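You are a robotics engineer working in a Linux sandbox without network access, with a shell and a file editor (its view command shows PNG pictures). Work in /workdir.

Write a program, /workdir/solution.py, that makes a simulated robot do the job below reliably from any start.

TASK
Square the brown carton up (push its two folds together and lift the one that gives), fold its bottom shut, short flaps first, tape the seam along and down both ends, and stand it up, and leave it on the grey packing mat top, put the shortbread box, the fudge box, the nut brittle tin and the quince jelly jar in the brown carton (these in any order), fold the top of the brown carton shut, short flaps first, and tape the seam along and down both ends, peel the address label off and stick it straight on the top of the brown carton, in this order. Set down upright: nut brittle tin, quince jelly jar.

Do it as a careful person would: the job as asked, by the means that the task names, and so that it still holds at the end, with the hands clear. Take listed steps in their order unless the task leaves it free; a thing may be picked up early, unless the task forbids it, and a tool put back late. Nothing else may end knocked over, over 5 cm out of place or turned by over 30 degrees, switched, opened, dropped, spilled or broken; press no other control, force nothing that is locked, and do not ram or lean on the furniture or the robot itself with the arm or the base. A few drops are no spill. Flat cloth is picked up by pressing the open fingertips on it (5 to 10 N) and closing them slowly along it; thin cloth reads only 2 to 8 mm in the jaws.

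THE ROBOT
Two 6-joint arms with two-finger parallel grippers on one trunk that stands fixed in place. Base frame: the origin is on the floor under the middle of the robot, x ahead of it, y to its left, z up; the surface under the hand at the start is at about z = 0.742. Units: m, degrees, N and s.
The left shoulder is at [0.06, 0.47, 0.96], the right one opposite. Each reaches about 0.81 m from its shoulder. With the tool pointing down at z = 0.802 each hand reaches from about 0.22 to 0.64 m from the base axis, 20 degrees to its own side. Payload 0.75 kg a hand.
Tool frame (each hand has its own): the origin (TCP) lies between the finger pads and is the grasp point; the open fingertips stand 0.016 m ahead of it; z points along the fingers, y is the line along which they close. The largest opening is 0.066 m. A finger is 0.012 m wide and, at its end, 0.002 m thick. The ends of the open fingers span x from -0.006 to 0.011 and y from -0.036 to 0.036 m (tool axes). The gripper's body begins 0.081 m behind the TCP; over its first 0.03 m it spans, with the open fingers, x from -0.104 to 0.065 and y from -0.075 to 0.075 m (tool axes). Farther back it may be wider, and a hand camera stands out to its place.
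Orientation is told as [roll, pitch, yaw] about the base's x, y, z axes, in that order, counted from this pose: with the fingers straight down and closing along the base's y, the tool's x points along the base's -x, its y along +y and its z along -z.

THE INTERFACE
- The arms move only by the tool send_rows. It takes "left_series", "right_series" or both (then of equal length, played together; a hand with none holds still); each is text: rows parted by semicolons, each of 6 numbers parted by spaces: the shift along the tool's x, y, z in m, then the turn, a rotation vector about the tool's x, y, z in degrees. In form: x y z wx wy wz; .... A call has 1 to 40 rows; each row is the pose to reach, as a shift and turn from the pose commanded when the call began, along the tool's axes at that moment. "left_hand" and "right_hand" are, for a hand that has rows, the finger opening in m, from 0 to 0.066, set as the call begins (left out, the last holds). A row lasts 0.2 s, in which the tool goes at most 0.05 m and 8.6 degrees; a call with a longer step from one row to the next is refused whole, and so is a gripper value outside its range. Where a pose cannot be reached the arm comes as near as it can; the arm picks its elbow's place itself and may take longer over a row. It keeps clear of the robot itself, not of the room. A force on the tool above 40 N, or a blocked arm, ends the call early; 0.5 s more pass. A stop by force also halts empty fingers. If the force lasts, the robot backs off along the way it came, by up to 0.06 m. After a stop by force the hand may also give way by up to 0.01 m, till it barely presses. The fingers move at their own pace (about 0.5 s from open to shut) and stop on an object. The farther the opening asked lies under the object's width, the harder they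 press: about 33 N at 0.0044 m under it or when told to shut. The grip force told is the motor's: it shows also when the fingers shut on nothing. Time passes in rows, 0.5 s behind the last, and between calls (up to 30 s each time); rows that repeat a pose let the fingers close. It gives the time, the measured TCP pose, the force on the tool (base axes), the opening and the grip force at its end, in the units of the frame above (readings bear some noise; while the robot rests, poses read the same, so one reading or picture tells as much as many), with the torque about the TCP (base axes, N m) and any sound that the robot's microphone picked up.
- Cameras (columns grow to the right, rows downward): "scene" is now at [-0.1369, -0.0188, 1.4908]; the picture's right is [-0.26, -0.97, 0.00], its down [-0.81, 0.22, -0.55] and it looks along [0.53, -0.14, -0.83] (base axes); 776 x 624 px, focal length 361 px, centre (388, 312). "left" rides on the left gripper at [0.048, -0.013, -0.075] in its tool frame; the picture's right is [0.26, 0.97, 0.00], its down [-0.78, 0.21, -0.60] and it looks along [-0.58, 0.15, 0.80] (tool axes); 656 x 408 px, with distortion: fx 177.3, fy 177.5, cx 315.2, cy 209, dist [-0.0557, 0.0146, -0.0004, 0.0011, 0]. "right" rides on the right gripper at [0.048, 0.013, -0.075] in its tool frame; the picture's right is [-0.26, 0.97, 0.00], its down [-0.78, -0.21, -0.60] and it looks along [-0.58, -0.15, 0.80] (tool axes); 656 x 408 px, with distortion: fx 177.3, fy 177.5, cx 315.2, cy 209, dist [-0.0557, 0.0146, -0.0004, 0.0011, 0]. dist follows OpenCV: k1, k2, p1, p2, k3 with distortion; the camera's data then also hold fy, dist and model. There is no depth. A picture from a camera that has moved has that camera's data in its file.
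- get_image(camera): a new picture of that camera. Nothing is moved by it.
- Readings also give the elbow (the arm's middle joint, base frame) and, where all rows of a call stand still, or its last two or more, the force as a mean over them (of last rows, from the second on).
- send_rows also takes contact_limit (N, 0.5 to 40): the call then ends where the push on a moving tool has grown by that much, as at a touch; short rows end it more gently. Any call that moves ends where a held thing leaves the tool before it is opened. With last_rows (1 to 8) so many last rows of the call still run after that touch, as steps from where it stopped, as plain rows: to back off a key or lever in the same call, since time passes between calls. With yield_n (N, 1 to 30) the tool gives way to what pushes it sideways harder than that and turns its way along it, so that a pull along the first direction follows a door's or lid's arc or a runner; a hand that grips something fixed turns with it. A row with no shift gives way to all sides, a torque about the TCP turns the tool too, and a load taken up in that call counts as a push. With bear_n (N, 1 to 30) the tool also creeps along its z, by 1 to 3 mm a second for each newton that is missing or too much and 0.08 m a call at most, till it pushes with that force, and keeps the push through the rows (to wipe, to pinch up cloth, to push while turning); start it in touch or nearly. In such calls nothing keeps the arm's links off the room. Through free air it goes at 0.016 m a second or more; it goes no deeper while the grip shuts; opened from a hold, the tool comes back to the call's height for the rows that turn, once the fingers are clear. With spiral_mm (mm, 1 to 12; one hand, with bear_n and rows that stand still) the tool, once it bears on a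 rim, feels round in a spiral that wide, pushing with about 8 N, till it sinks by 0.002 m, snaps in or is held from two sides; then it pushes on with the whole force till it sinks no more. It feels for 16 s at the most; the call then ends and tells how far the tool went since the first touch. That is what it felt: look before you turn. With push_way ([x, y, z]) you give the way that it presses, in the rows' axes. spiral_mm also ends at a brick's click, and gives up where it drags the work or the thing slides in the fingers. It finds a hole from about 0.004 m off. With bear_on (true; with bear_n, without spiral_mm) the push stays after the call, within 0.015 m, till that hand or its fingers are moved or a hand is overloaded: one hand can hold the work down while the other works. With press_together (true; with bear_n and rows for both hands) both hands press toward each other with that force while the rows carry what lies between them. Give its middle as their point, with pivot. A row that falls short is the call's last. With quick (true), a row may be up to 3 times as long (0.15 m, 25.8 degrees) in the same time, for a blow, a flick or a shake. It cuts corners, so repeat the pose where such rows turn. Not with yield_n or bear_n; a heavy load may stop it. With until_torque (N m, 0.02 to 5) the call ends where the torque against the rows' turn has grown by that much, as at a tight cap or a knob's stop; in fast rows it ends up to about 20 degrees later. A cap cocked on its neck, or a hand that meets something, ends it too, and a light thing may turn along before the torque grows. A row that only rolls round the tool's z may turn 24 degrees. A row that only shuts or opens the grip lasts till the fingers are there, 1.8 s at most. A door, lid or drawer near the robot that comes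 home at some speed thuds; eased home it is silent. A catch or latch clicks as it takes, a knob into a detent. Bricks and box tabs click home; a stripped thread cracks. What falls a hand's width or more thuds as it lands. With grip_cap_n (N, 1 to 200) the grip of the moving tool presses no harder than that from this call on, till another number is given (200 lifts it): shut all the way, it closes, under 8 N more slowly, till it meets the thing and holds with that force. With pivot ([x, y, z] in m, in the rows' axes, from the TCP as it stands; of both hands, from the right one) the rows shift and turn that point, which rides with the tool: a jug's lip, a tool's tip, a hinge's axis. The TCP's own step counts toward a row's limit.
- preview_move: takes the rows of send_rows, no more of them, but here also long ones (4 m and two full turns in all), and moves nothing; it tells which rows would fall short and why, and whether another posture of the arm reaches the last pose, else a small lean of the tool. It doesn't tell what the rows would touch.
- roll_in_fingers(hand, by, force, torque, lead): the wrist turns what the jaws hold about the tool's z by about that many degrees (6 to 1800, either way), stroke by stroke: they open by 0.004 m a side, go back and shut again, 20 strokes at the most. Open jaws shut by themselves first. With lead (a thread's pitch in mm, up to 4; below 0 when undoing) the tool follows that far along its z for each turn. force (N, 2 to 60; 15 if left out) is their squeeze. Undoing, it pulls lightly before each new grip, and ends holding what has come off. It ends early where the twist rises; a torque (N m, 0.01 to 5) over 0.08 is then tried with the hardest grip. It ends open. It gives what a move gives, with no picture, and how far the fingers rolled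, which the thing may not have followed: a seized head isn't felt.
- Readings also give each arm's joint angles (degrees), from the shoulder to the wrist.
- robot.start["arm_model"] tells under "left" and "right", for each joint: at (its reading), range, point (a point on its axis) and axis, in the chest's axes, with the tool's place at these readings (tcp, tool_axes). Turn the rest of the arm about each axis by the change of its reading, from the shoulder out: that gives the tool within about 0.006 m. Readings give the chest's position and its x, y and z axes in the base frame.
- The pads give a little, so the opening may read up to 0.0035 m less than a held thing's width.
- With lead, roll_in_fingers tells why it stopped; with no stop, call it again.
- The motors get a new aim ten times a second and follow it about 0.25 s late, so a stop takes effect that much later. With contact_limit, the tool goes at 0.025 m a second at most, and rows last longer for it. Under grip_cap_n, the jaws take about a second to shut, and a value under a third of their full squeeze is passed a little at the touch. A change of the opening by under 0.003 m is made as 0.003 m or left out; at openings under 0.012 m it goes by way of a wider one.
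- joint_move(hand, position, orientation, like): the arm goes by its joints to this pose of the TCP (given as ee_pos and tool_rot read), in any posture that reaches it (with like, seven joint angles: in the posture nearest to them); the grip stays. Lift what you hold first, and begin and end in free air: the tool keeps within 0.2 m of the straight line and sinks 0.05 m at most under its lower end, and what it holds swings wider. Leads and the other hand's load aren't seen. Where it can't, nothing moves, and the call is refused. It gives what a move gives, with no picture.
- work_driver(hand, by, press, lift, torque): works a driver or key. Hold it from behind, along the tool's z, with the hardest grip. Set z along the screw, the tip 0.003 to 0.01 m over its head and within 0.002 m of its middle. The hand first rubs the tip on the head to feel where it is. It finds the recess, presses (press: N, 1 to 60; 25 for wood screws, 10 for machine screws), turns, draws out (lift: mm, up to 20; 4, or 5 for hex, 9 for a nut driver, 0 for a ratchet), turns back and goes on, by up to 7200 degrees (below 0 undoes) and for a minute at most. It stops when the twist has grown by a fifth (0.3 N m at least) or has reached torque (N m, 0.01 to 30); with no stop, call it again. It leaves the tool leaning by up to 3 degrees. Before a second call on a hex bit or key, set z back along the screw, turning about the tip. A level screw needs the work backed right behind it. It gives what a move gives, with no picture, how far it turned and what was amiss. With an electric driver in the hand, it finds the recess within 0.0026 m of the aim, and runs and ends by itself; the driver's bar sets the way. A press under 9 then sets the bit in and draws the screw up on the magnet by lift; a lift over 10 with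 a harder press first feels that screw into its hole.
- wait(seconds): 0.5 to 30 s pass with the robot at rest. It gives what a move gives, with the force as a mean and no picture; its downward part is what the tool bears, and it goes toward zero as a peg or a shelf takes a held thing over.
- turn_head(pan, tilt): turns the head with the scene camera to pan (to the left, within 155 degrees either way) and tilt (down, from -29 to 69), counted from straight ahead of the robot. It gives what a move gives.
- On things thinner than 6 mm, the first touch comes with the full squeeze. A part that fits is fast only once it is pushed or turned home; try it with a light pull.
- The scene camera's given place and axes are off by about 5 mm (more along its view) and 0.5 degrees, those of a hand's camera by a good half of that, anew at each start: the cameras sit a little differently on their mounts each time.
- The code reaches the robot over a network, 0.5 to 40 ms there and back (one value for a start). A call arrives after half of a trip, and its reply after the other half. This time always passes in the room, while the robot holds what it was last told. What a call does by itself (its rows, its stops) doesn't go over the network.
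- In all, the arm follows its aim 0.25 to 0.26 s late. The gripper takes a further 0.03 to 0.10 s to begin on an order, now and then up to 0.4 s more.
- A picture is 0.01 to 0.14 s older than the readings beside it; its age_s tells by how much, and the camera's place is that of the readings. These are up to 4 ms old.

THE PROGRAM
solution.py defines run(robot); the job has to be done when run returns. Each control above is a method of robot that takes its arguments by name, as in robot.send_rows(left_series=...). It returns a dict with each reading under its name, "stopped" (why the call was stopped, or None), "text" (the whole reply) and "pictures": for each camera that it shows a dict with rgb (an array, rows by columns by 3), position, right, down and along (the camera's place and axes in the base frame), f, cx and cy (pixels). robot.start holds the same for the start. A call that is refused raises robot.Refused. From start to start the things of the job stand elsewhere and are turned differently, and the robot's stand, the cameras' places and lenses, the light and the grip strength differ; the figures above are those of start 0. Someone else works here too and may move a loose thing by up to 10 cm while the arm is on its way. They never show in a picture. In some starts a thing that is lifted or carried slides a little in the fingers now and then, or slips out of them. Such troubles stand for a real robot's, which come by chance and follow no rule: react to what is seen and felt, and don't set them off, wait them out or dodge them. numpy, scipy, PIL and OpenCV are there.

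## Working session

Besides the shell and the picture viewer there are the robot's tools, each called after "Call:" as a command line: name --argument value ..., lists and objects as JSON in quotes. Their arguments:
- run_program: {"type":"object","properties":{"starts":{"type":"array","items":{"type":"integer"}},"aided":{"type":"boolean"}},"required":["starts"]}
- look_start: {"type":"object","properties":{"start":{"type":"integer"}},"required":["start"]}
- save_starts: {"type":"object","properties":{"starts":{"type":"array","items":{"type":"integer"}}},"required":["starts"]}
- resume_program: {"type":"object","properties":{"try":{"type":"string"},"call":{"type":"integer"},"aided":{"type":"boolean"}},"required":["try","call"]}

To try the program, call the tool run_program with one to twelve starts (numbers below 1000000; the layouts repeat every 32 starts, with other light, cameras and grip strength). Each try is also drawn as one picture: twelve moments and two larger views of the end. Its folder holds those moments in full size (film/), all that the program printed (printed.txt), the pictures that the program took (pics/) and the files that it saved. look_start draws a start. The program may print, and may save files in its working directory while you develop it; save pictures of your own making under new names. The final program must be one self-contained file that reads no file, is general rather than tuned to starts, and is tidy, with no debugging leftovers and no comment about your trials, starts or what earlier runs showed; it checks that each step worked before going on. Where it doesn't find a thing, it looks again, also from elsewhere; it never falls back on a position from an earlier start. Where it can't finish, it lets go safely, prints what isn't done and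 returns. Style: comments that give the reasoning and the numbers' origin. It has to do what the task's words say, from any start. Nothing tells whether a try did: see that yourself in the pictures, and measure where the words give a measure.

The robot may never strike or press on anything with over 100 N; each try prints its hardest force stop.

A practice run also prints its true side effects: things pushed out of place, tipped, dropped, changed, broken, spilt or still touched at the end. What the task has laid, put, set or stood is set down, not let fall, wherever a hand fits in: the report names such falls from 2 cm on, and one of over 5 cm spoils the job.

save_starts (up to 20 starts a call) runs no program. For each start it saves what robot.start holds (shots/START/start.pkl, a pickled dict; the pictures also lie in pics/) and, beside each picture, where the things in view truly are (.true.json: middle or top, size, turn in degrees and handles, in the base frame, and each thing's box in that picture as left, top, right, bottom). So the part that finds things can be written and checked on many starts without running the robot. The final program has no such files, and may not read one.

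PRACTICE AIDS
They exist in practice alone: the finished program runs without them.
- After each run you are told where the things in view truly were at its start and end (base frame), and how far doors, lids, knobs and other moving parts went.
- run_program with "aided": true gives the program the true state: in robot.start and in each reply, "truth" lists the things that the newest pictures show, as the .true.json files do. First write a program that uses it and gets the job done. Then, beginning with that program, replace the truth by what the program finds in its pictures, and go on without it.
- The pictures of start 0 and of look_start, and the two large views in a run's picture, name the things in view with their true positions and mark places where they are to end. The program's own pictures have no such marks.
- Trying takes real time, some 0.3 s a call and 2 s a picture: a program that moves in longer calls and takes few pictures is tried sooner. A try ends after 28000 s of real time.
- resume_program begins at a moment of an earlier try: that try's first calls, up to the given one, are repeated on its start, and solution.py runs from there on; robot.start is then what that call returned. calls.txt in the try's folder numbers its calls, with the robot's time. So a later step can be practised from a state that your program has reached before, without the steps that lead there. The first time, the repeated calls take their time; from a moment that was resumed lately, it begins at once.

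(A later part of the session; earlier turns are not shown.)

```bash
cd /workdir; cat dev/base.py
```

```text
import math
import re
from collections import namedtuple
from copy import copy
from itertools import product

import cv2
import numpy as np
from scipy.optimize import least_squares, minimize
from scipy.spatial.distance import cdist
from scipy.spatial.transform import Rotation


# ---------------------------------------------------------------- geometry

def vec(*v):
    return np.array(v, float)


EX, EY, EZ = np.eye(3)
DOWN = np.diag([-1.0, 1.0, -1.0])  # the tool's axes at roll = pitch = yaw = 0


def unit(v):
    return np.asarray(v, float) / np.linalg.norm(v)


def cos(deg):
    return math.cos(math.radians(deg))


def sin(deg):
    return math.sin(math.radians(deg))


def wrap(deg, period=360.0):
    return (deg + period / 2) % period - period / 2


def rx(deg):
    c, s = cos(deg), sin(deg)
    return np.array([[1, 0, 0], [0, c, -s], [0, s, c]])


def ry(deg):
    c, s = cos(deg), sin(deg)
    return np.array([[c, 0, s], [0, 1, 0], [-s, 0, c]])


def rz(deg):
    c, s = cos(deg), sin(deg)
    return np.array([[c, -s, 0], [s, c, 0], [0, 0, 1]])


def turn(rotvec):
    return Rotation.from_rotvec(rotvec, degrees=True).as_matrix()


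def turn_between(Ra, Rb):
    """Rotation vector (degrees, in Ra's axes) that takes Ra to Rb."""
    return Rotation.from_matrix(Ra.T @ Rb).as_rotvec(degrees=True)


def from_rpy(rpy):
    return rz(rpy[2]) @ ry(rpy[1]) @ rx(rpy[0]) @ DOWN


def to_rpy(R):
    return Rotation.from_matrix(R @ DOWN).as_euler("xyz", degrees=True)


def heading(v):
    return math.degrees(math.atan2(v[1], v[0]))


def aim(azimuth, tilt, roll=0.0):
    """Tool axes with the fingers leaning `tilt` out of the vertical toward `azimuth`.

    At roll 0 the jaws close level and the tall camera bracket (tool -x) is on the upper side.
    """
    return rz(azimuth) @ ry(-tilt) @ DOWN @ rz(roll)


def flat(azimuth):
    return vec(cos(azimuth), sin(azimuth), 0)


def tool(pointing, closing, bracket):
    """Tool axes from the fingers' direction, the jaws' line and the side for the tall bracket."""
    z = unit(pointing)
    x = unit(np.cross(closing, z))
    x = -x if x @ bracket > 0 else x
    return np.column_stack([x, np.cross(z, x), z])


def fingertip(y=0.0):
    """The end of a finger that stands `y` beside the tool's middle, in tool axes."""
    return vec(0.002, y, 0.016)


def edgewise(azimuth, tilt, side):
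    """As aim(), with one finger under the other and the bracket to the left (side 1) or right."""
    return aim(azimuth, tilt, -90 * side)


def lower_tip(R, opening):
    return fingertip(-np.sign(R[2, 1]) * (opening / 2 + 0.002))


def put(point, R, part):
    """TCP pose that puts `part` (a point in tool axes) at `point`."""
    return np.asarray(point, float) - R @ part, R


def relative(frame, pose):
    return frame[1].T @ (pose[0] - frame[0]), frame[1].T @ pose[1]


def placed(frame, pose):
    return frame[0] + frame[1] @ pose[0], frame[1] @ pose[1]


def nudged(pose, by):
    """A pose shifted (m) and turned (degrees) along its own axes by six numbers."""
    return placed(pose, (by[:3], turn(by[3:])))


# ---------------------------------------------------------------- arm model
# Link lengths and joint ranges are those of robot.start["arm_model"].

HANDS = ("left", "right")
SHOULDER = {"left": vec(0.06, 0.47, 0.96), "right": vec(0.06, -0.47, 0.96)}
SENSE = {"left": vec(-1, 1, 1, -1, 1, -1), "right": np.ones(6)}
UPPER_ARM, FOREARM, WRIST_TO_TCP = math.hypot(0.3, 0.06), 0.3, 0.2
ELBOW_KINK = math.degrees(math.atan2(0.06, 0.3))
JOINT_LOW, JOINT_HIGH = vec(-165, -100, 20, -165, -100, -165), vec(165, 70, 170, 165, 122, 165)


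def links(hand, q):
    """Elbow, wrist and TCP positions and the tool's axes at the joint angles q."""
    q = q * SENSE[hand]
    elbow = SHOULDER[hand] + (rz(q[0]) @ ry(q[1] + ELBOW_KINK))[:, 2] * UPPER_ARM
    R = rz(q[0]) @ ry(q[1] + q[2])
    wrist = elbow + R[:, 2] * FOREARM
    R = R @ rz(q[3]) @ ry(q[4]) @ rz(q[5])
    return elbow, wrist, wrist + R[:, 2] * WRIST_TO_TCP, R


def solve_joints(hand, p, R, near=None):
    """Joint angles for a TCP pose, in the posture nearest to `near`; out of reach, the arm is stretched toward it."""
    d = p - R[:, 2] * WRIST_TO_TCP - SHOULDER[hand]
    c = min(1.0, (d @ d - UPPER_ARM ** 2 - FOREARM ** 2) / (2 * UPPER_ARM * FOREARM))
    bend = math.acos(c)
    lean = math.atan2(math.hypot(d[0], d[1]), d[2])
    lean -= math.atan2(FOREARM * math.sin(bend), UPPER_ARM + FOREARM * c)
    arm = [heading(d), math.degrees(lean) - ELBOW_KINK, math.degrees(bend) + ELBOW_KINK]
    W = (rz(arm[0]) @ ry(arm[1] + arm[2])).T @ R
    pitch = math.degrees(math.acos(min(1.0, max(-1.0, W[2, 2]))))
    both = [vec(*arm, heading(s * W[:, 2]), s * pitch, heading([-s * W[2, 0], s * W[2, 1]])) * SENSE[hand]
            for s in (1, -1)]
    if near is None:
        return both[0]
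    return min((near + wrap(q - near) for q in both), key=lambda q: np.abs(q - near).sum())


def joint_margin(q):
    return min((q - JOINT_LOW).min(), (JOINT_HIGH - q).min())


def overreach(hand, p, R):
    """How far (m) a pose lies beyond the stretched arm."""
    return np.linalg.norm(p - R[:, 2] * WRIST_TO_TCP - SHOULDER[hand]) - UPPER_ARM - FOREARM


def joint_lag(hand, q, way):
    """How far (degrees) each joint rests from its command after it has moved `way` (-1 to 1).

    A soft joint sags with the weight that it bears and trails by its friction, which grows
    with that weight too. The factors are a least-squares fit to free moves of these arms.
    """
    elbow, wrist, _, R = links(hand, q)
    a = q * SENSE[hand]
    lift_axis = rz(a[0])[:, 1]
    pitch_axis = (rz(a[0]) @ ry(a[1] + a[2]) @ rz(a[3]))[:, 1]
    gripper = wrist + R[:, 2] * 0.1
    shoulder = np.cross(EZ, gripper + 0.6 * wrist + 1.2 * elbow - 2.8 * SHOULDER[hand]) @ lift_axis
    moment = np.cross(EZ, gripper - wrist)
    roll, pitch = moment @ unit(wrist - elbow) * SENSE[hand][3], moment @ pitch_axis
    sag = vec(0, 0.16 + 0.9 * shoulder, 0.53, 5.5 * roll, 2.9 * pitch - 0.07, 0.05)
    friction = vec(0.1, 0.22 + 0.62 * abs(shoulder), 0.5, 0.12 + 2.2 * abs(roll), 0.24, 0.16)
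    return sag - friction * way


STIFFNESS = vec(86, 530, 454, 21, 74, 21)  # N m a radian, from how far the joints give under a push


def joint_give(hand, q, force, point):
    """How far (degrees) the joints' command must lead for `point` to push with `force`."""
    elbow, wrist, _, R = links(hand, q)
    a = q * SENSE[hand]
    forearm = rz(a[0]) @ ry(a[1] + a[2])
    axes = np.array([EZ, forearm[:, 1], forearm[:, 1], forearm[:, 2], (forearm @ rz(a[3]))[:, 1], R[:, 2]])
    levers = point - np.array([SHOULDER[hand], SHOULDER[hand], elbow, wrist, wrist, wrist])
    return np.degrees((np.cross(levers, force) * axes).sum(axis=1) / STIFFNESS) * SENSE[hand]


# ---------------------------------------------------------------- choosing routes

TABLE, MAT = 0.740, 0.741
PLATE_EDGE, PLATE_TOP = 0.18, 0.83  # the robot's own base plate
# Outline of the gripper in tool axes: its rail, the hand camera, the tall bracket, the fingers' roots.
GRIPPER = np.array(
    [(x, y, z) for z in (-0.081, -0.111) for x in (-0.018, 0.018) for y in np.linspace(-0.075, 0.075, 7)]
    + [(x, y, z) for y in (-0.025, 0.025) for x, z in
       ((0.065, -0.075), (0.065, -0.1), (0.04, -0.075), (-0.045, -0.115), (-0.075, -0.112), (-0.104, -0.102), (-0.112, -0.13))])


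def outline(p, R):
    return p + GRIPPER @ R.T


def outside(*beyond):
    """Distance from a solid, given how far a point lies beyond each of its sides."""
    beyond = np.array(beyond)
    return np.linalg.norm(np.maximum(beyond, 0), axis=0) + np.minimum(beyond.max(axis=0), 0)


# An obstacle is a function that gives the distance of points from it.
def table(points):
    return np.minimum(points[:, 2] - TABLE, outside(points[:, 0] - PLATE_EDGE, points[:, 2] - PLATE_TOP))


def other_hand(*poses):
    cloud = np.vstack([outline(*pose) for pose in poses])
    return lambda points: cdist(points, cloud).min(axis=1) - 0.025


def clearance(poses, obstacles):
    """Room (m) around the gripper and around the wrist's motors, a ball of 0.06."""
    points = np.vstack([outline(*pose) for pose in poses])
    wrists = np.array([p - R[:, 2] * WRIST_TO_TCP for p, R in poses])
    return min(min(solid(points).min(), solid(wrists).min() - 0.06) for solid in (table, *obstacles))


def finger_room(poses, opening, obstacles):
    """Room (m) around the fingers, wedges that widen by 17 degrees outward and by 13 and 24 to their sides."""
    wedges = np.array([(x, side * (opening / 2 + 0.003 + 0.3 * back), 0.016 - back) for back in np.arange(0, 0.08, 0.015)
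                       for x in (-0.006 - 0.23 * back, 0.002, 0.011 + 0.44 * back) for side in (1, -1)])
    points = np.vstack([p + wedges @ R.T for p, R in poses])
    return min((solid(points).min() for solid in obstacles), default=1)


def rate_route(hand, poses, obstacles=(), least=-180.0, untouched=()):
    """How much room a route leaves (degrees in the joints, mm around the gripper), and its first posture.

    The fingers may go near the obstacles, since they work on them, but not near what is to stay `untouched`.
    """
    best = (least, None)
    poses = [pose[:2] for pose in poses]
    if any(overreach(hand, *pose) > 0 for pose in poses):
        return best
    poses = poses[:1] + [pose for a, b in zip(poses, poses[1:]) for pose in between(a, b, steps_between(a, b, 0.05, 12))]
    room = 1000 * min(clearance(poses, obstacles), finger_room(poses, 0.06, untouched))
    q = solve_joints(hand, *poses[0])
    for first in (q, wrap(q * vec(1, 1, 1, 1, -1, 1) + vec(0, 0, 0, 180, 0, 180))):
        margin, last = room, first
        for pose in poses:
            q = solve_joints(hand, *pose, last)
            # Near its straight posture the wrist would have to whirl round: no more than 35 degrees a step.
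            margin = min(margin, joint_margin(q), 35 - np.abs(q - last).max(), abs(q[4]) - 4 if q[4] * last[4] > 0 else -2.5)
            if margin <= best[0]:
                break
            last = q
        else:
            best = (margin, first)
    return best


Plan = namedtuple("Plan", "route posture option room")


def choose(hand, route, options, obstacles=(), enough=10, least=-3, untouched=()):
    """The plan for the first option whose route leaves enough room, else for the roomiest."""
    best = (-180.0, None, None)
    for option in options:
        margin, q = rate_route(hand, route(*option), obstacles, best[0], untouched)
        if margin > best[0]:
            best = (margin, option, q)
        if margin >= enough:
            break
    note("choose", hand, route.__name__, best, route, obstacles)
    if best[0] < least:
        raise NoWay("the %s hand has no way to %s" % (hand, route.__name__.replace("_", " ")))
    return Plan(route(*best[1]), best[2], best[1], best[0])


# ---------------------------------------------------------------- moving

NO_PUSH = np.zeros((2, 3))


def pushing(pose, force, part=fingertip()):
    """A pose at which `part` of the tool pushes with `force` (N, base axes)."""
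    return pose[0], pose[1], np.array([pose[1].T @ force, part])


class Stuck(Exception):
    """A step did not work."""


class NoWay(Stuck):
    """There is no route for a step, so nothing has moved."""


class Arm:
    """What is wanted of one arm (goal) and what the robot was last told (command)."""

    def __init__(self, hand):
        self.hand = hand
        self.goal = self.command = self.q = None
        self.push = NO_PUSH
        self.way = np.zeros(6)    # the way in which each joint last moved
        self.trim = np.zeros(3)   # what the lag model misses at this place
        self.error = np.zeros(9)  # true minus read: six joint angles and the shoulder's place

    def truly(self, pose, q):
        """The true pose of something on the hand, from its read pose and the read joints."""
        p, R = placed(links(self.hand, q + self.error[:6])[2:], relative(links(self.hand, q)[2:], pose))
        return p + self.error[6:], R

    def joints_for(self, p, R, near):
        return solve_joints(self.hand, p - self.error[6:], R, near) - self.error[:6]

    def row(self, p, R, push=NO_PUSH):
        """Take the next goal; return the command that brings the soft arm there.

        With `push` (a force and a point, in tool axes) it also leans on what it touches there.
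        """
        q = self.joints_for(p + self.trim, R, self.q)
        if joint_margin(q) < -12 or overreach(self.hand, p, R) > 0.02:
            raise Stuck("the %s hand cannot reach %s %s" % (self.hand, np.round(p, 3), q.round()))
        q = q.clip(np.minimum(JOINT_LOW, self.q), np.maximum(JOINT_HIGH, self.q))
        self.goal, self.push = (p, R), push
        self.way = np.clip(self.way + (q - self.q) / 0.15, -1, 1)
        self.q = q
        lead = joint_give(self.hand, q, R @ push[0], p + R @ push[1])
        return links(self.hand, q + lead - joint_lag(self.hand, q, self.way))[2:]


class Body:
    """Both arms, and what is known of the table. Poses are (position, axes); None keeps what is there."""

    def __init__(self, robot):
        self.robot = robot
        self.now = robot.start
        self.arm = {hand: Arm(hand) for hand in HANDS}
        self.holding = False  # whether a thing that leaves the fingers matters just now
        self.mount = {camera: np.zeros(6) for camera in ("scene", *HANDS)}  # each camera's error of place and aim
        self.mat = None  # the mat's x, y and turn
        self.carton = None
        self.expected = None  # the carton as the step in hand will leave it
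        self.things = {}  # what else stands on the table, by name
        self.packed = {}  # the goods in the carton, and the slot of each
        self.gun_home = None
        self.take_over(HANDS)

    def around(self, *but):
        """All obstacles except the carton and the things named. The instruction card stands 0.33 beyond the mat's middle."""
        def card(points):
            return outside(self.mat[0] + 0.31 - points[:, 0], points[:, 2] - 1.0)
        return [card] + [thing for name, thing in self.things.items() if name not in but]

    def choose(self, hand, route, options, also=(), **limits):
        return choose(hand, route, options, [*self.around(), *also], untouched=self.around(), **limits)

    def take_over(self, hands):
        """After a stop the robot holds the measured pose: go on from there."""
        for hand in hands:
            arm = self.arm[hand]
            arm.q, arm.way, arm.trim = self.joints(hand), np.zeros(6), np.zeros(3)
            arm.command = arm.row(*self.pose(hand))

    def pose(self, hand):
        read = vec(*self.now[hand + "_ee_pos"]), from_rpy(self.now[hand + "_tool_rot"])
        return self.arm[hand].truly(read, self.joints(hand))

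    def goal(self, hand):
        return self.arm[hand].goal

    def joints(self, hand):
        return np.delete(self.now[hand + "_joint angles"], 2)

    def where(self, hand, part):
        p, R = self.pose(hand)
        return p + R @ part

    def lag(self, hand):
        """Measured minus wanted position: what the hand touches pushes it this way."""
        return self.pose(hand)[0] - self.goal(hand)[0]

    def opening(self, hand):
        return self.now[hand + "_opening"]

    def send(self, goals, jaws, options, stumbles=3):
        """Play equally long lists of goals; False if a touch that was asked for ended them."""
        rows, source = {hand: [] for hand in goals}, []
        last = {hand: self.arm[hand].command for hand in goals}
        for index, poses in enumerate(zip(*goals.values())):
            new = {hand: self.arm[hand].row(*pose) for hand, pose in zip(goals, poses)}
            parts = max(steps_between(last[hand], new[hand], 0.048, 8.3) for hand in goals)
            for hand in goals:
                rows[hand] += between(last[hand], new[hand], parts)
            source += [index] * parts
            last = new
        for first in range(0, len(source), 40):
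            call = {hand + "_hand": float(width) for hand, width in jaws.items()}
            for hand in goals:
                p0, R0 = self.arm[hand].command
                chunk = rows[hand][first:first + 40]
                call[hand + "_series"] = ";".join(
                    " ".join("%.6f" % v for v in (*(R0.T @ (p - p0)), *turn_between(R0, R))) for p, R in chunk)
                self.arm[hand].command = chunk[-1]
            self.now = self.robot.send_rows(**call, **options)
            # A row that falls a little short, or a thing that only brushed both fingers, is no reason to give up.
            stumble = re.search(r"out of reach.*?row (\d+)", self.now["text"])
            if not self.holding and "left the tool" in (self.now["stopped"] or ""):
                stumble = re.search(r"row (\d+)", self.now["stopped"])
            if stumble or self.now["stopped"]:
                self.take_over(goals)
                if not stumble:
                    if "contact_limit" in options and "left the tool" not in self.now["stopped"]:
                        return False
                    raise Stuck(self.now["stopped"])
                if not stumbles:
                    raise Stuck("a move keeps falling short")
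                reached = source[min(first + int(stumble[1]), len(source) - 1)]
                return self.send({hand: goals[hand][reached:] for hand in goals}, jaws, options, stumbles - 1)
        return True

    def move_both(self, waypoints, jaws=None, step=0.035, swing=6.5, **options):
        """Straight lines through waypoints ({hand: pose}), the hands in step with each other."""
        jaws = jaws or {}
        at = {hand: self.goal(hand) for hand in HANDS if hand in jaws or any(hand in w for w in waypoints)}
        goals = {hand: [] for hand in at}
        for waypoint in waypoints:
            to = {}
            for hand, (p0, R0) in at.items():
                p, R = waypoint.get(hand, (None, None))[:2]
                to[hand] = (p0 if p is None else np.asarray(p, float), R0 if R is None else R)
            pushes = {hand: (waypoint[hand][2:] or (NO_PUSH,))[0] if hand in waypoint else self.arm[hand].push for hand in at}
            parts = max(max(steps_between(at[hand], to[hand], step, swing),
                            math.ceil(np.linalg.norm(pushes[hand][0] - self.arm[hand].push[0]) / 2)) for hand in at)
            for hand in at:
                ramp = np.linspace(self.arm[hand].push, pushes[hand], parts + 1)[1:]
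                goals[hand] += [(*pose, push) for pose, push in zip(between(at[hand], to[hand], parts), ramp)]
                self.arm[hand].push = pushes[hand]
            at = to
        return self.send(goals, jaws, options)

    def move(self, hand, *poses, jaws=None, **options):
        return self.move_both([{hand: pose} for pose in poses], None if jaws is None else {hand: jaws}, **options)

    def shift(self, hand, by, **options):
        return self.move(hand, (self.goal(hand)[0] + by, None), **options)

    def grip(self, hand, width, **options):
        return self.move(hand, (None, None), (None, None), jaws=width, **options)

    def settle(self, *hands, within=0.0015):
        """In free air: trim away the last millimetres between reading and goal."""
        for _ in range(3):
            off = [hand for hand in hands if np.linalg.norm(self.lag(hand)) > within]
            if not off:
                return
            for hand in off:
                self.arm[hand].trim = np.clip(self.arm[hand].trim - 0.8 * self.lag(hand), -0.022, 0.022)
            self.move_both([{hand: (None, None) for hand in off}])

    def jump(self, hand, p, R, like=None):
        """Go by the joints. This also makes the robot's command exactly known again."""
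        arm = self.arm[hand]
        q = arm.joints_for(p, R, arm.q if like is None else like)
        if joint_margin(q) < -12 or overreach(hand, p, R) > 0.02:
            raise Stuck("the %s hand cannot reach %s %s" % (hand, np.round(p, 3), q.round()))
        solids = [*self.around(), self.carton] if self.carton else []

        def room(*postures):
            poses = [links(hand, at)[2:] for a, b in zip(postures, postures[1:]) for at in np.linspace(a, b, 10)]
            return min(clearance(poses, solids), *[solid(np.array([pose[0] for pose in poses])).min() - 0.03 for solid in (table, *solids)])

        # Where the direct way sweeps close to something, or is refused, go by way of a posture with the wrist raised.
        ways = [[q]] + [[(arm.q + q) / 2 - vec(0, back, back / 3, 0, 0, 0), q] for back in (10, 25, 40)]
        enough = min(0.03, room(arm.q, arm.q) - 0.005, room(q, q) - 0.005)
        for way in sorted(ways, key=lambda way: -min(enough, room(arm.q, *way))):
            note('jump', hand, len(way), enough, room(arm.q, *way))
            if all(self.by_joints(hand, posture) for posture in way):
                return
        raise Stuck("the %s arm finds no way to %s" % (hand, np.round(p, 3)))

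    def begin(self, hand, plan):
        self.jump(hand, *plan.route[0][:2], like=plan.posture)

    def by_joints(self, hand, q):
        p, R = links(hand, q)[2:]
        try:
            self.now = self.robot.joint_move(hand=hand, position=p.tolist(), orientation=to_rpy(R).tolist(),
                                             like=np.insert(q, 2, 0.0).tolist())
        except self.robot.Refused as e:
            note("refused", hand, self.arm[hand].q.round(), q.round(), str(e)[:300])
            return False
        arm = self.arm[hand]
        arm.goal, arm.command = arm.truly((p, R), q), (p, R)
        arm.q, arm.way, arm.trim, arm.push = q, np.zeros(6), np.zeros(3), NO_PUSH
        if self.now["stopped"]:
            self.take_over([hand])
            if self.holding or "left the tool" not in self.now["stopped"]:
                raise Stuck(self.now["stopped"])
        return not self.now["stopped"]

    def force(self, hand):
        return vec(*self.now[hand + "_wrist_force"])

    def press(self, hand, way, most, give=0.009):
        """Creep along `way` until the hand stays `give` behind or bears 18 N; False if nothing is met.

        Friction alone leaves a hand up to 5 mm behind and shows as up to 12 N, so less proves nothing.
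        """
        for _ in range(math.ceil(most / 0.004)):
            self.shift(hand, 0.004 * way)
            if -self.lag(hand) @ way > give or -self.force(hand) @ way > 18:
                return True
        return False

    def glide(self, hand, by, step=0.005):
        """Move level in short steps, trimming the height after each: good to about a millimetre."""
        parts = math.ceil(np.linalg.norm(by) / step)
        for part in range(parts):
            self.shift(hand, by / parts)
            note('glide', np.round(self.lag(hand) * 1000, 1))
            if part:
                self.arm[hand].trim = self.arm[hand].trim - 0.6 * self.lag(hand)[2] * EZ

    def wait(self, seconds):
        self.now = self.robot.wait(seconds=seconds)

    def picture(self, camera):
        return self.robot.get_image(camera=camera)["pictures"][camera]


def steps_between(a, b, step, swing):
    return max(1, math.ceil(max(np.linalg.norm(b[0] - a[0]) / step,
                                np.linalg.norm(turn_between(a[1], b[1])) / swing)))


def between(a, b, parts):
    w = turn_between(a[1], b[1])
    return [(a[0] + (b[0] - a[0]) * t, a[1] @ turn(w * t)) for t in np.arange(1, parts + 1) / parts]
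```

```bash
cd /workdir; sed -n 1,420p dev/steps.py
```

```text
# ---------------------------------------------------------------- looking

def see_carton(b, *others):
    """Find the carton, as it is believed to stand or as one of `others`. If need be search wider, then with the head turned.

    Of a true fit about a quarter of the edges show, of a false one an eighth.
    """
    guesses, fits = [b.carton] + [other for other in others if other is not b.carton], []
    wide = {"reach": 0.17, "turns": range(-90, 91, 7), "skews": range(-60, 61, 15)}
    for pan, search in ((None, {}), (None, wide), (-20, wide)):
        view = look(b, pan=pan)
        fits.append(find_carton(view, b.mat, guesses, **search))
        note('carton', b, view, guesses, *fits[-1])
        if fits[-1][1] > 0.19:
            break
    carton, shown = max(fits, key=lambda fit: fit[1])
    if shown < 0.13:
        raise Stuck("the carton is not to be made out")
    b.carton = carton
    return carton


def see_things(b, *names):
    """Find these things on the table, if need be with the head turned."""
    missing = list(names)
    for name in names:
        b.things.pop(name, None)
    for pan in (None, 15, -25):
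        view = look(b, pan=pan)
        view.hide(vertices(*b.carton.boards()), 0)
        for name in list(missing):
            thing, score = find_thing(view, b.mat, blank(name), b.things.values())
            note('thing', b, view, thing, score)
            if score > 0.5:
                b.things[name] = thing
                missing.remove(name)
        if not missing:
            return


def whereabouts(b, name):
    if name not in b.things:
        see_things(b, name)
    if name not in b.things:
        raise Stuck("the %s is not to be seen" % name)
    return b.things[name]


def recheck(b, hand, thing):
    """The thing as the hand close to it sees it: someone may have moved it meanwhile."""
    view = look(b, hand)
    found, shown = refine_thing(Edges(view), thing, 0.009)
    note('recheck', b, view, found, shown)
    if shown < 0.12:
        raise Stuck("the %s is not where it was" % thing.name)
    return found


# ---------------------------------------------------------------- common moves

def raised(pose, by):
    return pose[0] + by * EZ, pose[1]


def backed(pose, by):
    return pose[0] - by * pose[1][:, 2], pose[1]


def park(b, *hands):
    for hand in hands:
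        if np.linalg.norm(b.goal(hand)[0] - PARK[hand][0]) > 0.05:
            b.jump(hand, *PARK[hand], like=solve_joints(hand, *PARK[hand]))


def back_off(b, hand):
    """Back the way the fingers point, then up and toward the hand's own side."""
    pose = b.pose(hand)
    b.take_over([hand])
    for by, step in ((0.01 * EZ, 0.015), (0.1 * EZ + 0.04 * unit(SHOULDER[hand] - pose[0]), 0.035)):
        p, R = backed(pose, 0.04)
        try:
            b.move(hand, (p + by + unit(SHOULDER[hand] - p) * max(0, 1.5 * overreach(hand, p + by, R)), R), step=step)
        except Stuck as trouble:
            print("While backing off: %s." % trouble)


def withdraw(b):
    """After a step that went wrong: let go, back off and park."""
    b.holding = False
    b.take_over(HANDS)
    for hand in HANDS:
        if np.linalg.norm(b.goal(hand)[0] - PARK[hand][0]) > 0.05:
            b.grip(hand, min(0.066, b.opening(hand) + 0.012))
            back_off(b, hand)
    park(b, *HANDS)


def take_positions(b, plans, expected):
    """Bring the hands to their routes' starts and see that the carton is still there. Gives the routes side by side."""
    carton = b.carton
    for hand, plan in plans.items():
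        b.begin(hand, plan)
    if not see_carton(b).is_near(carton, 0.012, 6):
        raise Stuck("the carton is not where it was")
    b.carton, b.expected = carton, expected
    return [dict(zip(plans, poses)) for poses in zip(*[plan.route for plan in plans.values()])]


def finish(b):
    """Park, and see whether the carton is as expected or still as before."""
    before, b.carton = b.carton, b.expected
    park(b, *HANDS)
    b.expected = see_carton(b, before)


def turning(start, end, gap=0.0):
    """Poses of the carton from one rest to another, just clear of the mat in between."""
    poses = [end.but(centre=p, R=R) for p, R in between((start.centre, start.R), (end.centre, end.R), 9)]
    return [pose.but(centre=pose.centre + (MAT + gap - pose.lowest()) * EZ) for pose in poses]


# ---------------------------------------------------------------- choosing the carton's place for a step

def supposing(b, carton):
    trial = copy(b)
    trial.carton = carton
    return trial


def gap_to(thing, cartons):
    points = np.vstack([thing.rim() + share * thing.size[2] * EZ for share in (0.1, 0.9)])
    return min(carton(points).min() for carton in cartons)


def places(b, carton, x, y, yaws):
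    """Places on the mat for the carton, the nearest to (x, y) and the first yaw first."""
    grid = [at for at in product(x + np.arange(-0.04, 0.07, 0.02), y + np.arange(-0.15, 0.07, 0.03), yaws)
            if at[0] > b.mat[0] - 0.065 and abs(at[1] - b.mat[1]) < 0.15]
    return [carton.moved(*at) for at in sorted(grid, key=lambda at: np.linalg.norm((at - vec(x, y, yaws[0])) * (1.3, 1, 0.003)))]


def best_place(b, options, *planners):
    """The first of these places that leaves the steps room to spare, else the roomiest. Goods in the way are moved."""
    def room_at(place, things):
        # The carton may stay as close to a thing as it is now.
        for gap, poses in ((0.015, [place]), (0.004, turning(b.carton, place)[1::2])):
            if any(gap_to(thing, poses) < min(gap, gap_to(thing, [b.carton]) - 0.002) for thing in things.values()):
                return -math.inf
        trial = supposing(b, place)
        trial.things = things
        try:
            return min(plan.room for planner in planners for plan in planner(trial).values())
        except NoWay:
            return -math.inf

    def roomiest(things):
        best = (-math.inf, None)
        for place in options:
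            best = max(best, (room_at(place, things), place), key=lambda option: option[0])
            if best[0] > 3:
                break
        note('place', b, planners, options, best)
        return best

    room, place = roomiest(b.things)
    if room < 0:
        fixtures = {name: thing for name, thing in b.things.items() if name not in GOODS}
        most, wanted = roomiest(fixtures)

        def harmless(thing):
            return room_at(wanted, {**fixtures, thing.name: thing}) > min(most, 3) - 1

        for name in GOODS if most > room + 2 else ():
            if name in b.things and not harmless(b.things[name]):
                move_aside(b, b.things[name], harmless)
                room, place = roomiest(b.things)
    if place is None:
        raise NoWay("there is no place from which to go on with the carton")
    return place


# ---------------------------------------------------------------- putting the carton up

def plan_drag(b, target):
    carton = b.carton

    def drag_the_carton(tilt, near, turned):
        spot = carton.centre + carton.R @ vec(0.01, 0.004, near)
        R = aim(heading(spot - SHOULDER["right"]) + turned - wrap(target.yaw - carton.yaw) / 2, tilt)
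        start = put(spot, R, fingertip())
        end = placed((target.centre, target.R), relative((carton.centre, carton.R), start))
        return [raised(start, 0.12), raised(start, 0.012), start, pushing(start, -9 * EZ), pushing(end, -9 * EZ), raised(end, 0.01), raised(end, 0.1)]
    return {"right": b.choose("right", drag_the_carton, product((15, 28, 40), (0, 0.04), (0, 20, -20)))}


def drag_flat(b, target):
    """Slide the flat carton under the open right hand's fingertips: they hold better on it than it does on the mat."""
    route = take_positions(b, plan_drag(b, target), target)
    b.move_both(route[1:2], {"right": 0.066})
    b.settle("right")
    b.move_both(route[2:5], step=0.008, swing=2.5); show(b, 'dragged')
    b.move_both(route[5:])
    finish(b)


def feel_mat(b, hand, point, R, tip):
    """The height at which this fingertip reads when it is on the mat beside `point`."""
    b.move(hand, put((*point[:2], MAT + 0.015), R, tip))
    b.move(hand, put((*point[:2], MAT), R, tip), step=0.005)
    if not b.press(hand, -EZ, 0.03):
        raise Stuck("the %s hand does not find the mat" % hand)
    return b.where(hand, tip)[2]


def ledge_of(carton):
    """A long flap is 4 mm longer than the short one that lies on it, which leaves a ledge."""
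    return carton.corner(0) + carton.R @ vec(0.11, 0, HINGE[0] + FLAP)


def under_fold(carton, angle, turned, lowest, floor=MAT, out=0.0):
    """The right hand's lower finger under the right fold, with the short wall there raised by `angle`.

    Card hardly slides on a steep finger, so the fold keeps its place near the tip until the wall lies against the finger.
    """
    along, near = carton.R[:, 0], carton.R[:, 2]
    swing, tilt = turned + min(angle, 60) / 3, np.interp(angle, (0, 40), (lowest, 75))
    slope = max(angle, math.degrees(math.atan2(cos(tilt), sin(tilt) * sin(swing))))
    overlap = np.interp(angle, (0, 35, 65), (0.013, 0.016, 0.025))
    point = carton.corner(1) + 0.03 * near + along * (SHORT * cos(angle) - overlap * cos(slope) + BOARD * sin(angle) + out)
    point[2] = floor + max(0.0015, SHORT * sin(angle) - overlap * sin(slope) + BOARD * max(0, -cos(angle)))
    R = edgewise(heading(-near) + swing, tilt, 1)
    return put(point, R, lower_tip(R, 0.06))


def opened(carton, skew=90.0):
    """The lying carton with its walls raised."""
    return carton.but(skew=skew, centre=carton.corner(0) + carton.R @ (LONG * EX + SHORT * flat(skew)) / 2)


def plan_lifting(b, carton):
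    def lift_the_fold(lowest, turned):
        start = under_fold(carton, 0, turned, lowest, out=0.03)
        return [raised(start, 0.12), start] + [under_fold(carton, angle, turned, lowest) for angle in range(5, 136, 10)]
    return b.choose("right", lift_the_fold, product((58, 52, 45), (62, 55, 48)), enough=7)


def plan_opening(b):
    carton, near = b.carton, b.carton.R[:, 2]

    def rising_flaps(points):
        return outside((ledge_of(carton) - points) @ -near + 0.002, points[:, 2] - MAT - SHORT - 0.01)

    def pin_the_ledge(turned, tilt):
        R = edgewise(heading(-near) + turned, tilt, -1)
        return [put(ledge_of(carton) + near * out + z * EZ, R, lower_tip(R, 0)) for out, z in ((0.02, 0.1), (0.02, -0.002), (0, -0.002))]

    # Finding the ledge pushes the carton a centimetre away and turns it by 4 degrees.
    pushed = carton.moved(*(carton.centre - 0.012 * near + 0.004 * carton.R[:, 0])[:2], carton.yaw - 4)
    return {"right": plan_lifting(b, pushed),
            "left": b.choose("left", pin_the_ledge, product((0, -10), (45, 48, 42)), [rising_flaps], enough=7)}


def pin_lower_layer(b, plan):
    """The left fingertips come to press on the lower long flap."""
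    R = take_positions(b, {"left": plan}, opened(b.carton))[0]["left"][1]
    carton, tip = b.carton, lower_tip(R, 0)
    b.grip("left", 0.0)
    mat = feel_mat(b, "left", ledge_of(carton) + 0.02 * carton.R[:, 2], R, tip)
    # The fingertip glides in between the two layers' heights, so that the upper layer stops it over the ledge.
    height = 0.0075
    for _ in range(4):
        ledge, near = ledge_of(carton), carton.R[:, 2]
        b.move("left", put((*(ledge + 0.03 * near)[:2], mat + height), R, tip), step=0.01)
        b.glide("left", -0.042 * near)
        b.move("left", pushing(put((*(ledge - 0.015 * near)[:2], mat), R, tip), -14 * EZ, tip), step=0.005)
        level = b.where("left", tip)[2] - mat
        log('mat', mat, 'ledge', level); show(b, 'pin')
        if FAKE or 0.001 < level < 0.006:
            return
        height += 0.002 if level < 0.001 else -0.002
        b.move("left", put((*(ledge - 0.012 * near)[:2], mat + 0.025), R, tip))
        b.shift("left", 0.04 * near)
        carton = see_carton(b)
    raise Stuck("the left fingertip does not come to rest on the ledge")


def open_flat(b):
    """Hold the lower layer down, lift the right fold and push it over toward the left one.

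    The creases spring back by 45 degrees, so the walls go on to their stop at 135.
    """
    pin_lower_layer(b, plan_opening(b)["left"])
    carton = see_carton(b)
    plan = plan_lifting(b, carton)
    p, R = plan.route[1]
    b.begin("right", plan)
    b.grip("right", 0.06)
    floor = feel_mat(b, "right", p + R @ lower_tip(R, 0.06), R, lower_tip(R, 0.06))

    def lift(angles, step, out=0.0):
        b.move("right", *[under_fold(carton, angle, *plan.option[::-1], floor, out) for angle in angles], step=step)

    lift([0], 0.005, 0.03)
    lift([0], 0.005); show(b, 'under %.4f' % floor)
    lift([5, 10], 0.005); show(b, 'th10')
    lift([20], 0.006); show(b, 'th20')
    lift([30, 40], 0.006); show(b, 'th40')
    b.carton = opened(carton, 40)
    rising = see_carton(b, carton).is_near(opened(carton, 40), 0.025, 10)
    if rising:
        carton = b.carton
        lift(range(50, 91, 10), 0.012); show(b, 'th90')
        lift((100, 110, 120, 130, 135), 0.012); show(b, 'th135')
        b.wait(10); show(b, 'held')  # the creases creep while they are held
    lift(range(120, 69, -10) if rising else range(30, -1, -10), 0.02); show(b, 'back')
    b.expected = opened(carton, 90 if rising else 10)
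    b.move("left", (None, None), raised(backed(b.goal("left"), 0.04), 0.01))
    b.move("right", backed(b.goal("right"), 0.05))
    b.move_both([{hand: raised(b.goal(hand), 0.12) for hand in HANDS}])
    finish(b)


def flap_grip(carton, i, swing, side, offset, bend=0.0):
    """Jaws on flap i, bent outward by `bend`; the fingers cross its edge `swing` off square."""
    hinge, way, normal = carton.flap(i, carton.flaps[i] - bend)
    edge = carton.wall(i)[1]
    return hinge + way * (FLAP - 0.02) + edge * offset, tool(edge * sin(swing) - way * cos(swing), normal, edge * side)


def plan_carry(b, target, flaps, hands=("right", "left")):
    """One hand pinches one of these flaps and brings the carton to `target`.

    It slides only on a shut end: open flaps would fold under it.
    """
    carton = b.carton
    lift = 0 if carton.upright and carton.flaps[4] > 45 else 0.008
    way = turning(carton, target, lift)

    def carry_the_carton(i, swing, side, bend):
        # A flap springs back from 20 degrees outward, which spares the wrist; the carton's weight bends it by 5.
        offset = 0.3 * (carton.centre - carton.wall(i)[0]) @ carton.wall(i)[1] * 2
        start, end = (flap_grip(pose, i, swing, side, offset, angle) for pose, angle in ((carton, bend), (target, 0 if lift else bend)))
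        astride, free = (flap_grip(pose, i, swing, side, offset)[0] for pose in (carton, target))
        return ([raised(backed((astride, start[1]), 0.06), 0.04), backed((astride, start[1]), 0.05), (astride, start[1]), start]
                + [flap_grip(pose, i, swing, side, offset, max(5, bend - 5 * k) if lift else bend) for k, pose in enumerate(way)]
                + [end, (free, end[1]), backed((free, end[1]), 0.07)])

    options = [(i, swing, side, bend) for swing, bend, side, i in product((0, 15, -15, 25, -25), (0, 20), (1, -1), flaps)
               if carton(outline(*flap_grip(carton, i, swing, side, 0, bend))).min() > 0.008]
    for hand in hands:
        try:
            return {hand: b.choose(hand, carry_the_carton, options, least=-3 if lift else 4)}
        except NoWay:
            if hand == hands[-1]:
                raise


def carry(b, target, plans):
    (hand,) = plans
    route = take_positions(b, plans, target)
    b.move_both(route[1:3], {hand: 0.05}); show(b, 'astride')
    b.move_both(route[3:4] * 3, {hand: 0.0}, step=0.01); show(b, 'grip')
    if b.opening(hand) < 0.001 and not FAKE:
        raise Stuck("the %s hand missed the flap" % hand)
    b.move_both(route[4:-3], step=0.02, swing=4); show(b, 'over')
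    b.move_both(route[-3:-2], step=0.005); show(b, 'down')
    b.move_both(route[-2:-1] * 3, {hand: 0.04}, step=0.01)
    b.move_both(route[-1:])
    finish(b)


def slide(b, target, flaps=range(4)):
    """Bring the standing carton to a place by a pinched flap, in stages where the wrist cannot do it in one."""
    for done in range(5):
        if target is b.carton or done and b.carton.is_near(target, 0.012, 5):
            return
        for stage in turning(b.carton, b.carton.moved(*target.centre[:2], target.yaw))[::-3]:
            try:
                plans = plan_carry(b, stage, flaps)
                break
            except NoWay:
                continue
        else:
            return
        carry(b, stage, plans)


# ---------------------------------------------------------------- folding an end shut

def on_flap(carton, i, angle, R, out=0.0):
    """The fingertips on flap i at this angle, pushing unless they stay `out`; they slide toward the hinge so as not to go deep."""
    hinge, way, normal = carton.flap(i, angle)
    lever, bend = np.interp(angle, (0, 90, 135), (0.058, 0.055, 0.045)), angle - carton.flaps[i]
    # What a hinge resists with (N m), as felt: stiff at first, most of all a long one that was never bent, then yielding.
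    bends, torques = ((0, 25, 100), (0, 0.13, 0.27)) if i % 2 else ((0, 16 if abs(carton.flaps[i]) < 20 else 60), (0, 0.42))
    torque = 0 if out else np.interp(bend, bends, torques)
    return pushing(put(hinge + way * lever + normal * (0.005 + out), R, fingertip()), -normal * torque / lever)


def plan_short_folds(b):
    """Both at once, so that the carton stays put, and as far in as the goods allow: they spring back by 45 per cent.

    With both ends open the carton shears unless the fingertips hold on the flaps, for which they must lie within 12 degrees of level.
    """
    carton, plans = b.carton, {}
    tilts = (72, 55, 55, 42) if b.packed else (82, 82, 82, 52)
    for hand in HANDS:
        i = carton.side_of((1, 3), hand)
        first = carton.flaps[i]

        def fold_a_short_flap(last, turned, roll):
            def at(angle, out=0.0):
                R = aim(heading(-carton.wall(i)[2]) + turned, np.interp(angle, (-55, 0, 42, 80, 120), (*tilts, last)), roll)
                return on_flap(carton, i, angle, R, out)
            away = backed(at(first, 0.012), 0.04)
            return ([raised(away, 0.06), away, at(first, 0.012)] + [at(angle) for angle in np.linspace(first, 134, 11)]
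                    + [at(75, 0.005), raised(backed(at(75), 0.05), 0.03)])
        others = [other_hand(*[pose[:2] for pose in plans["left"].route[-4:]])] if plans else []
```

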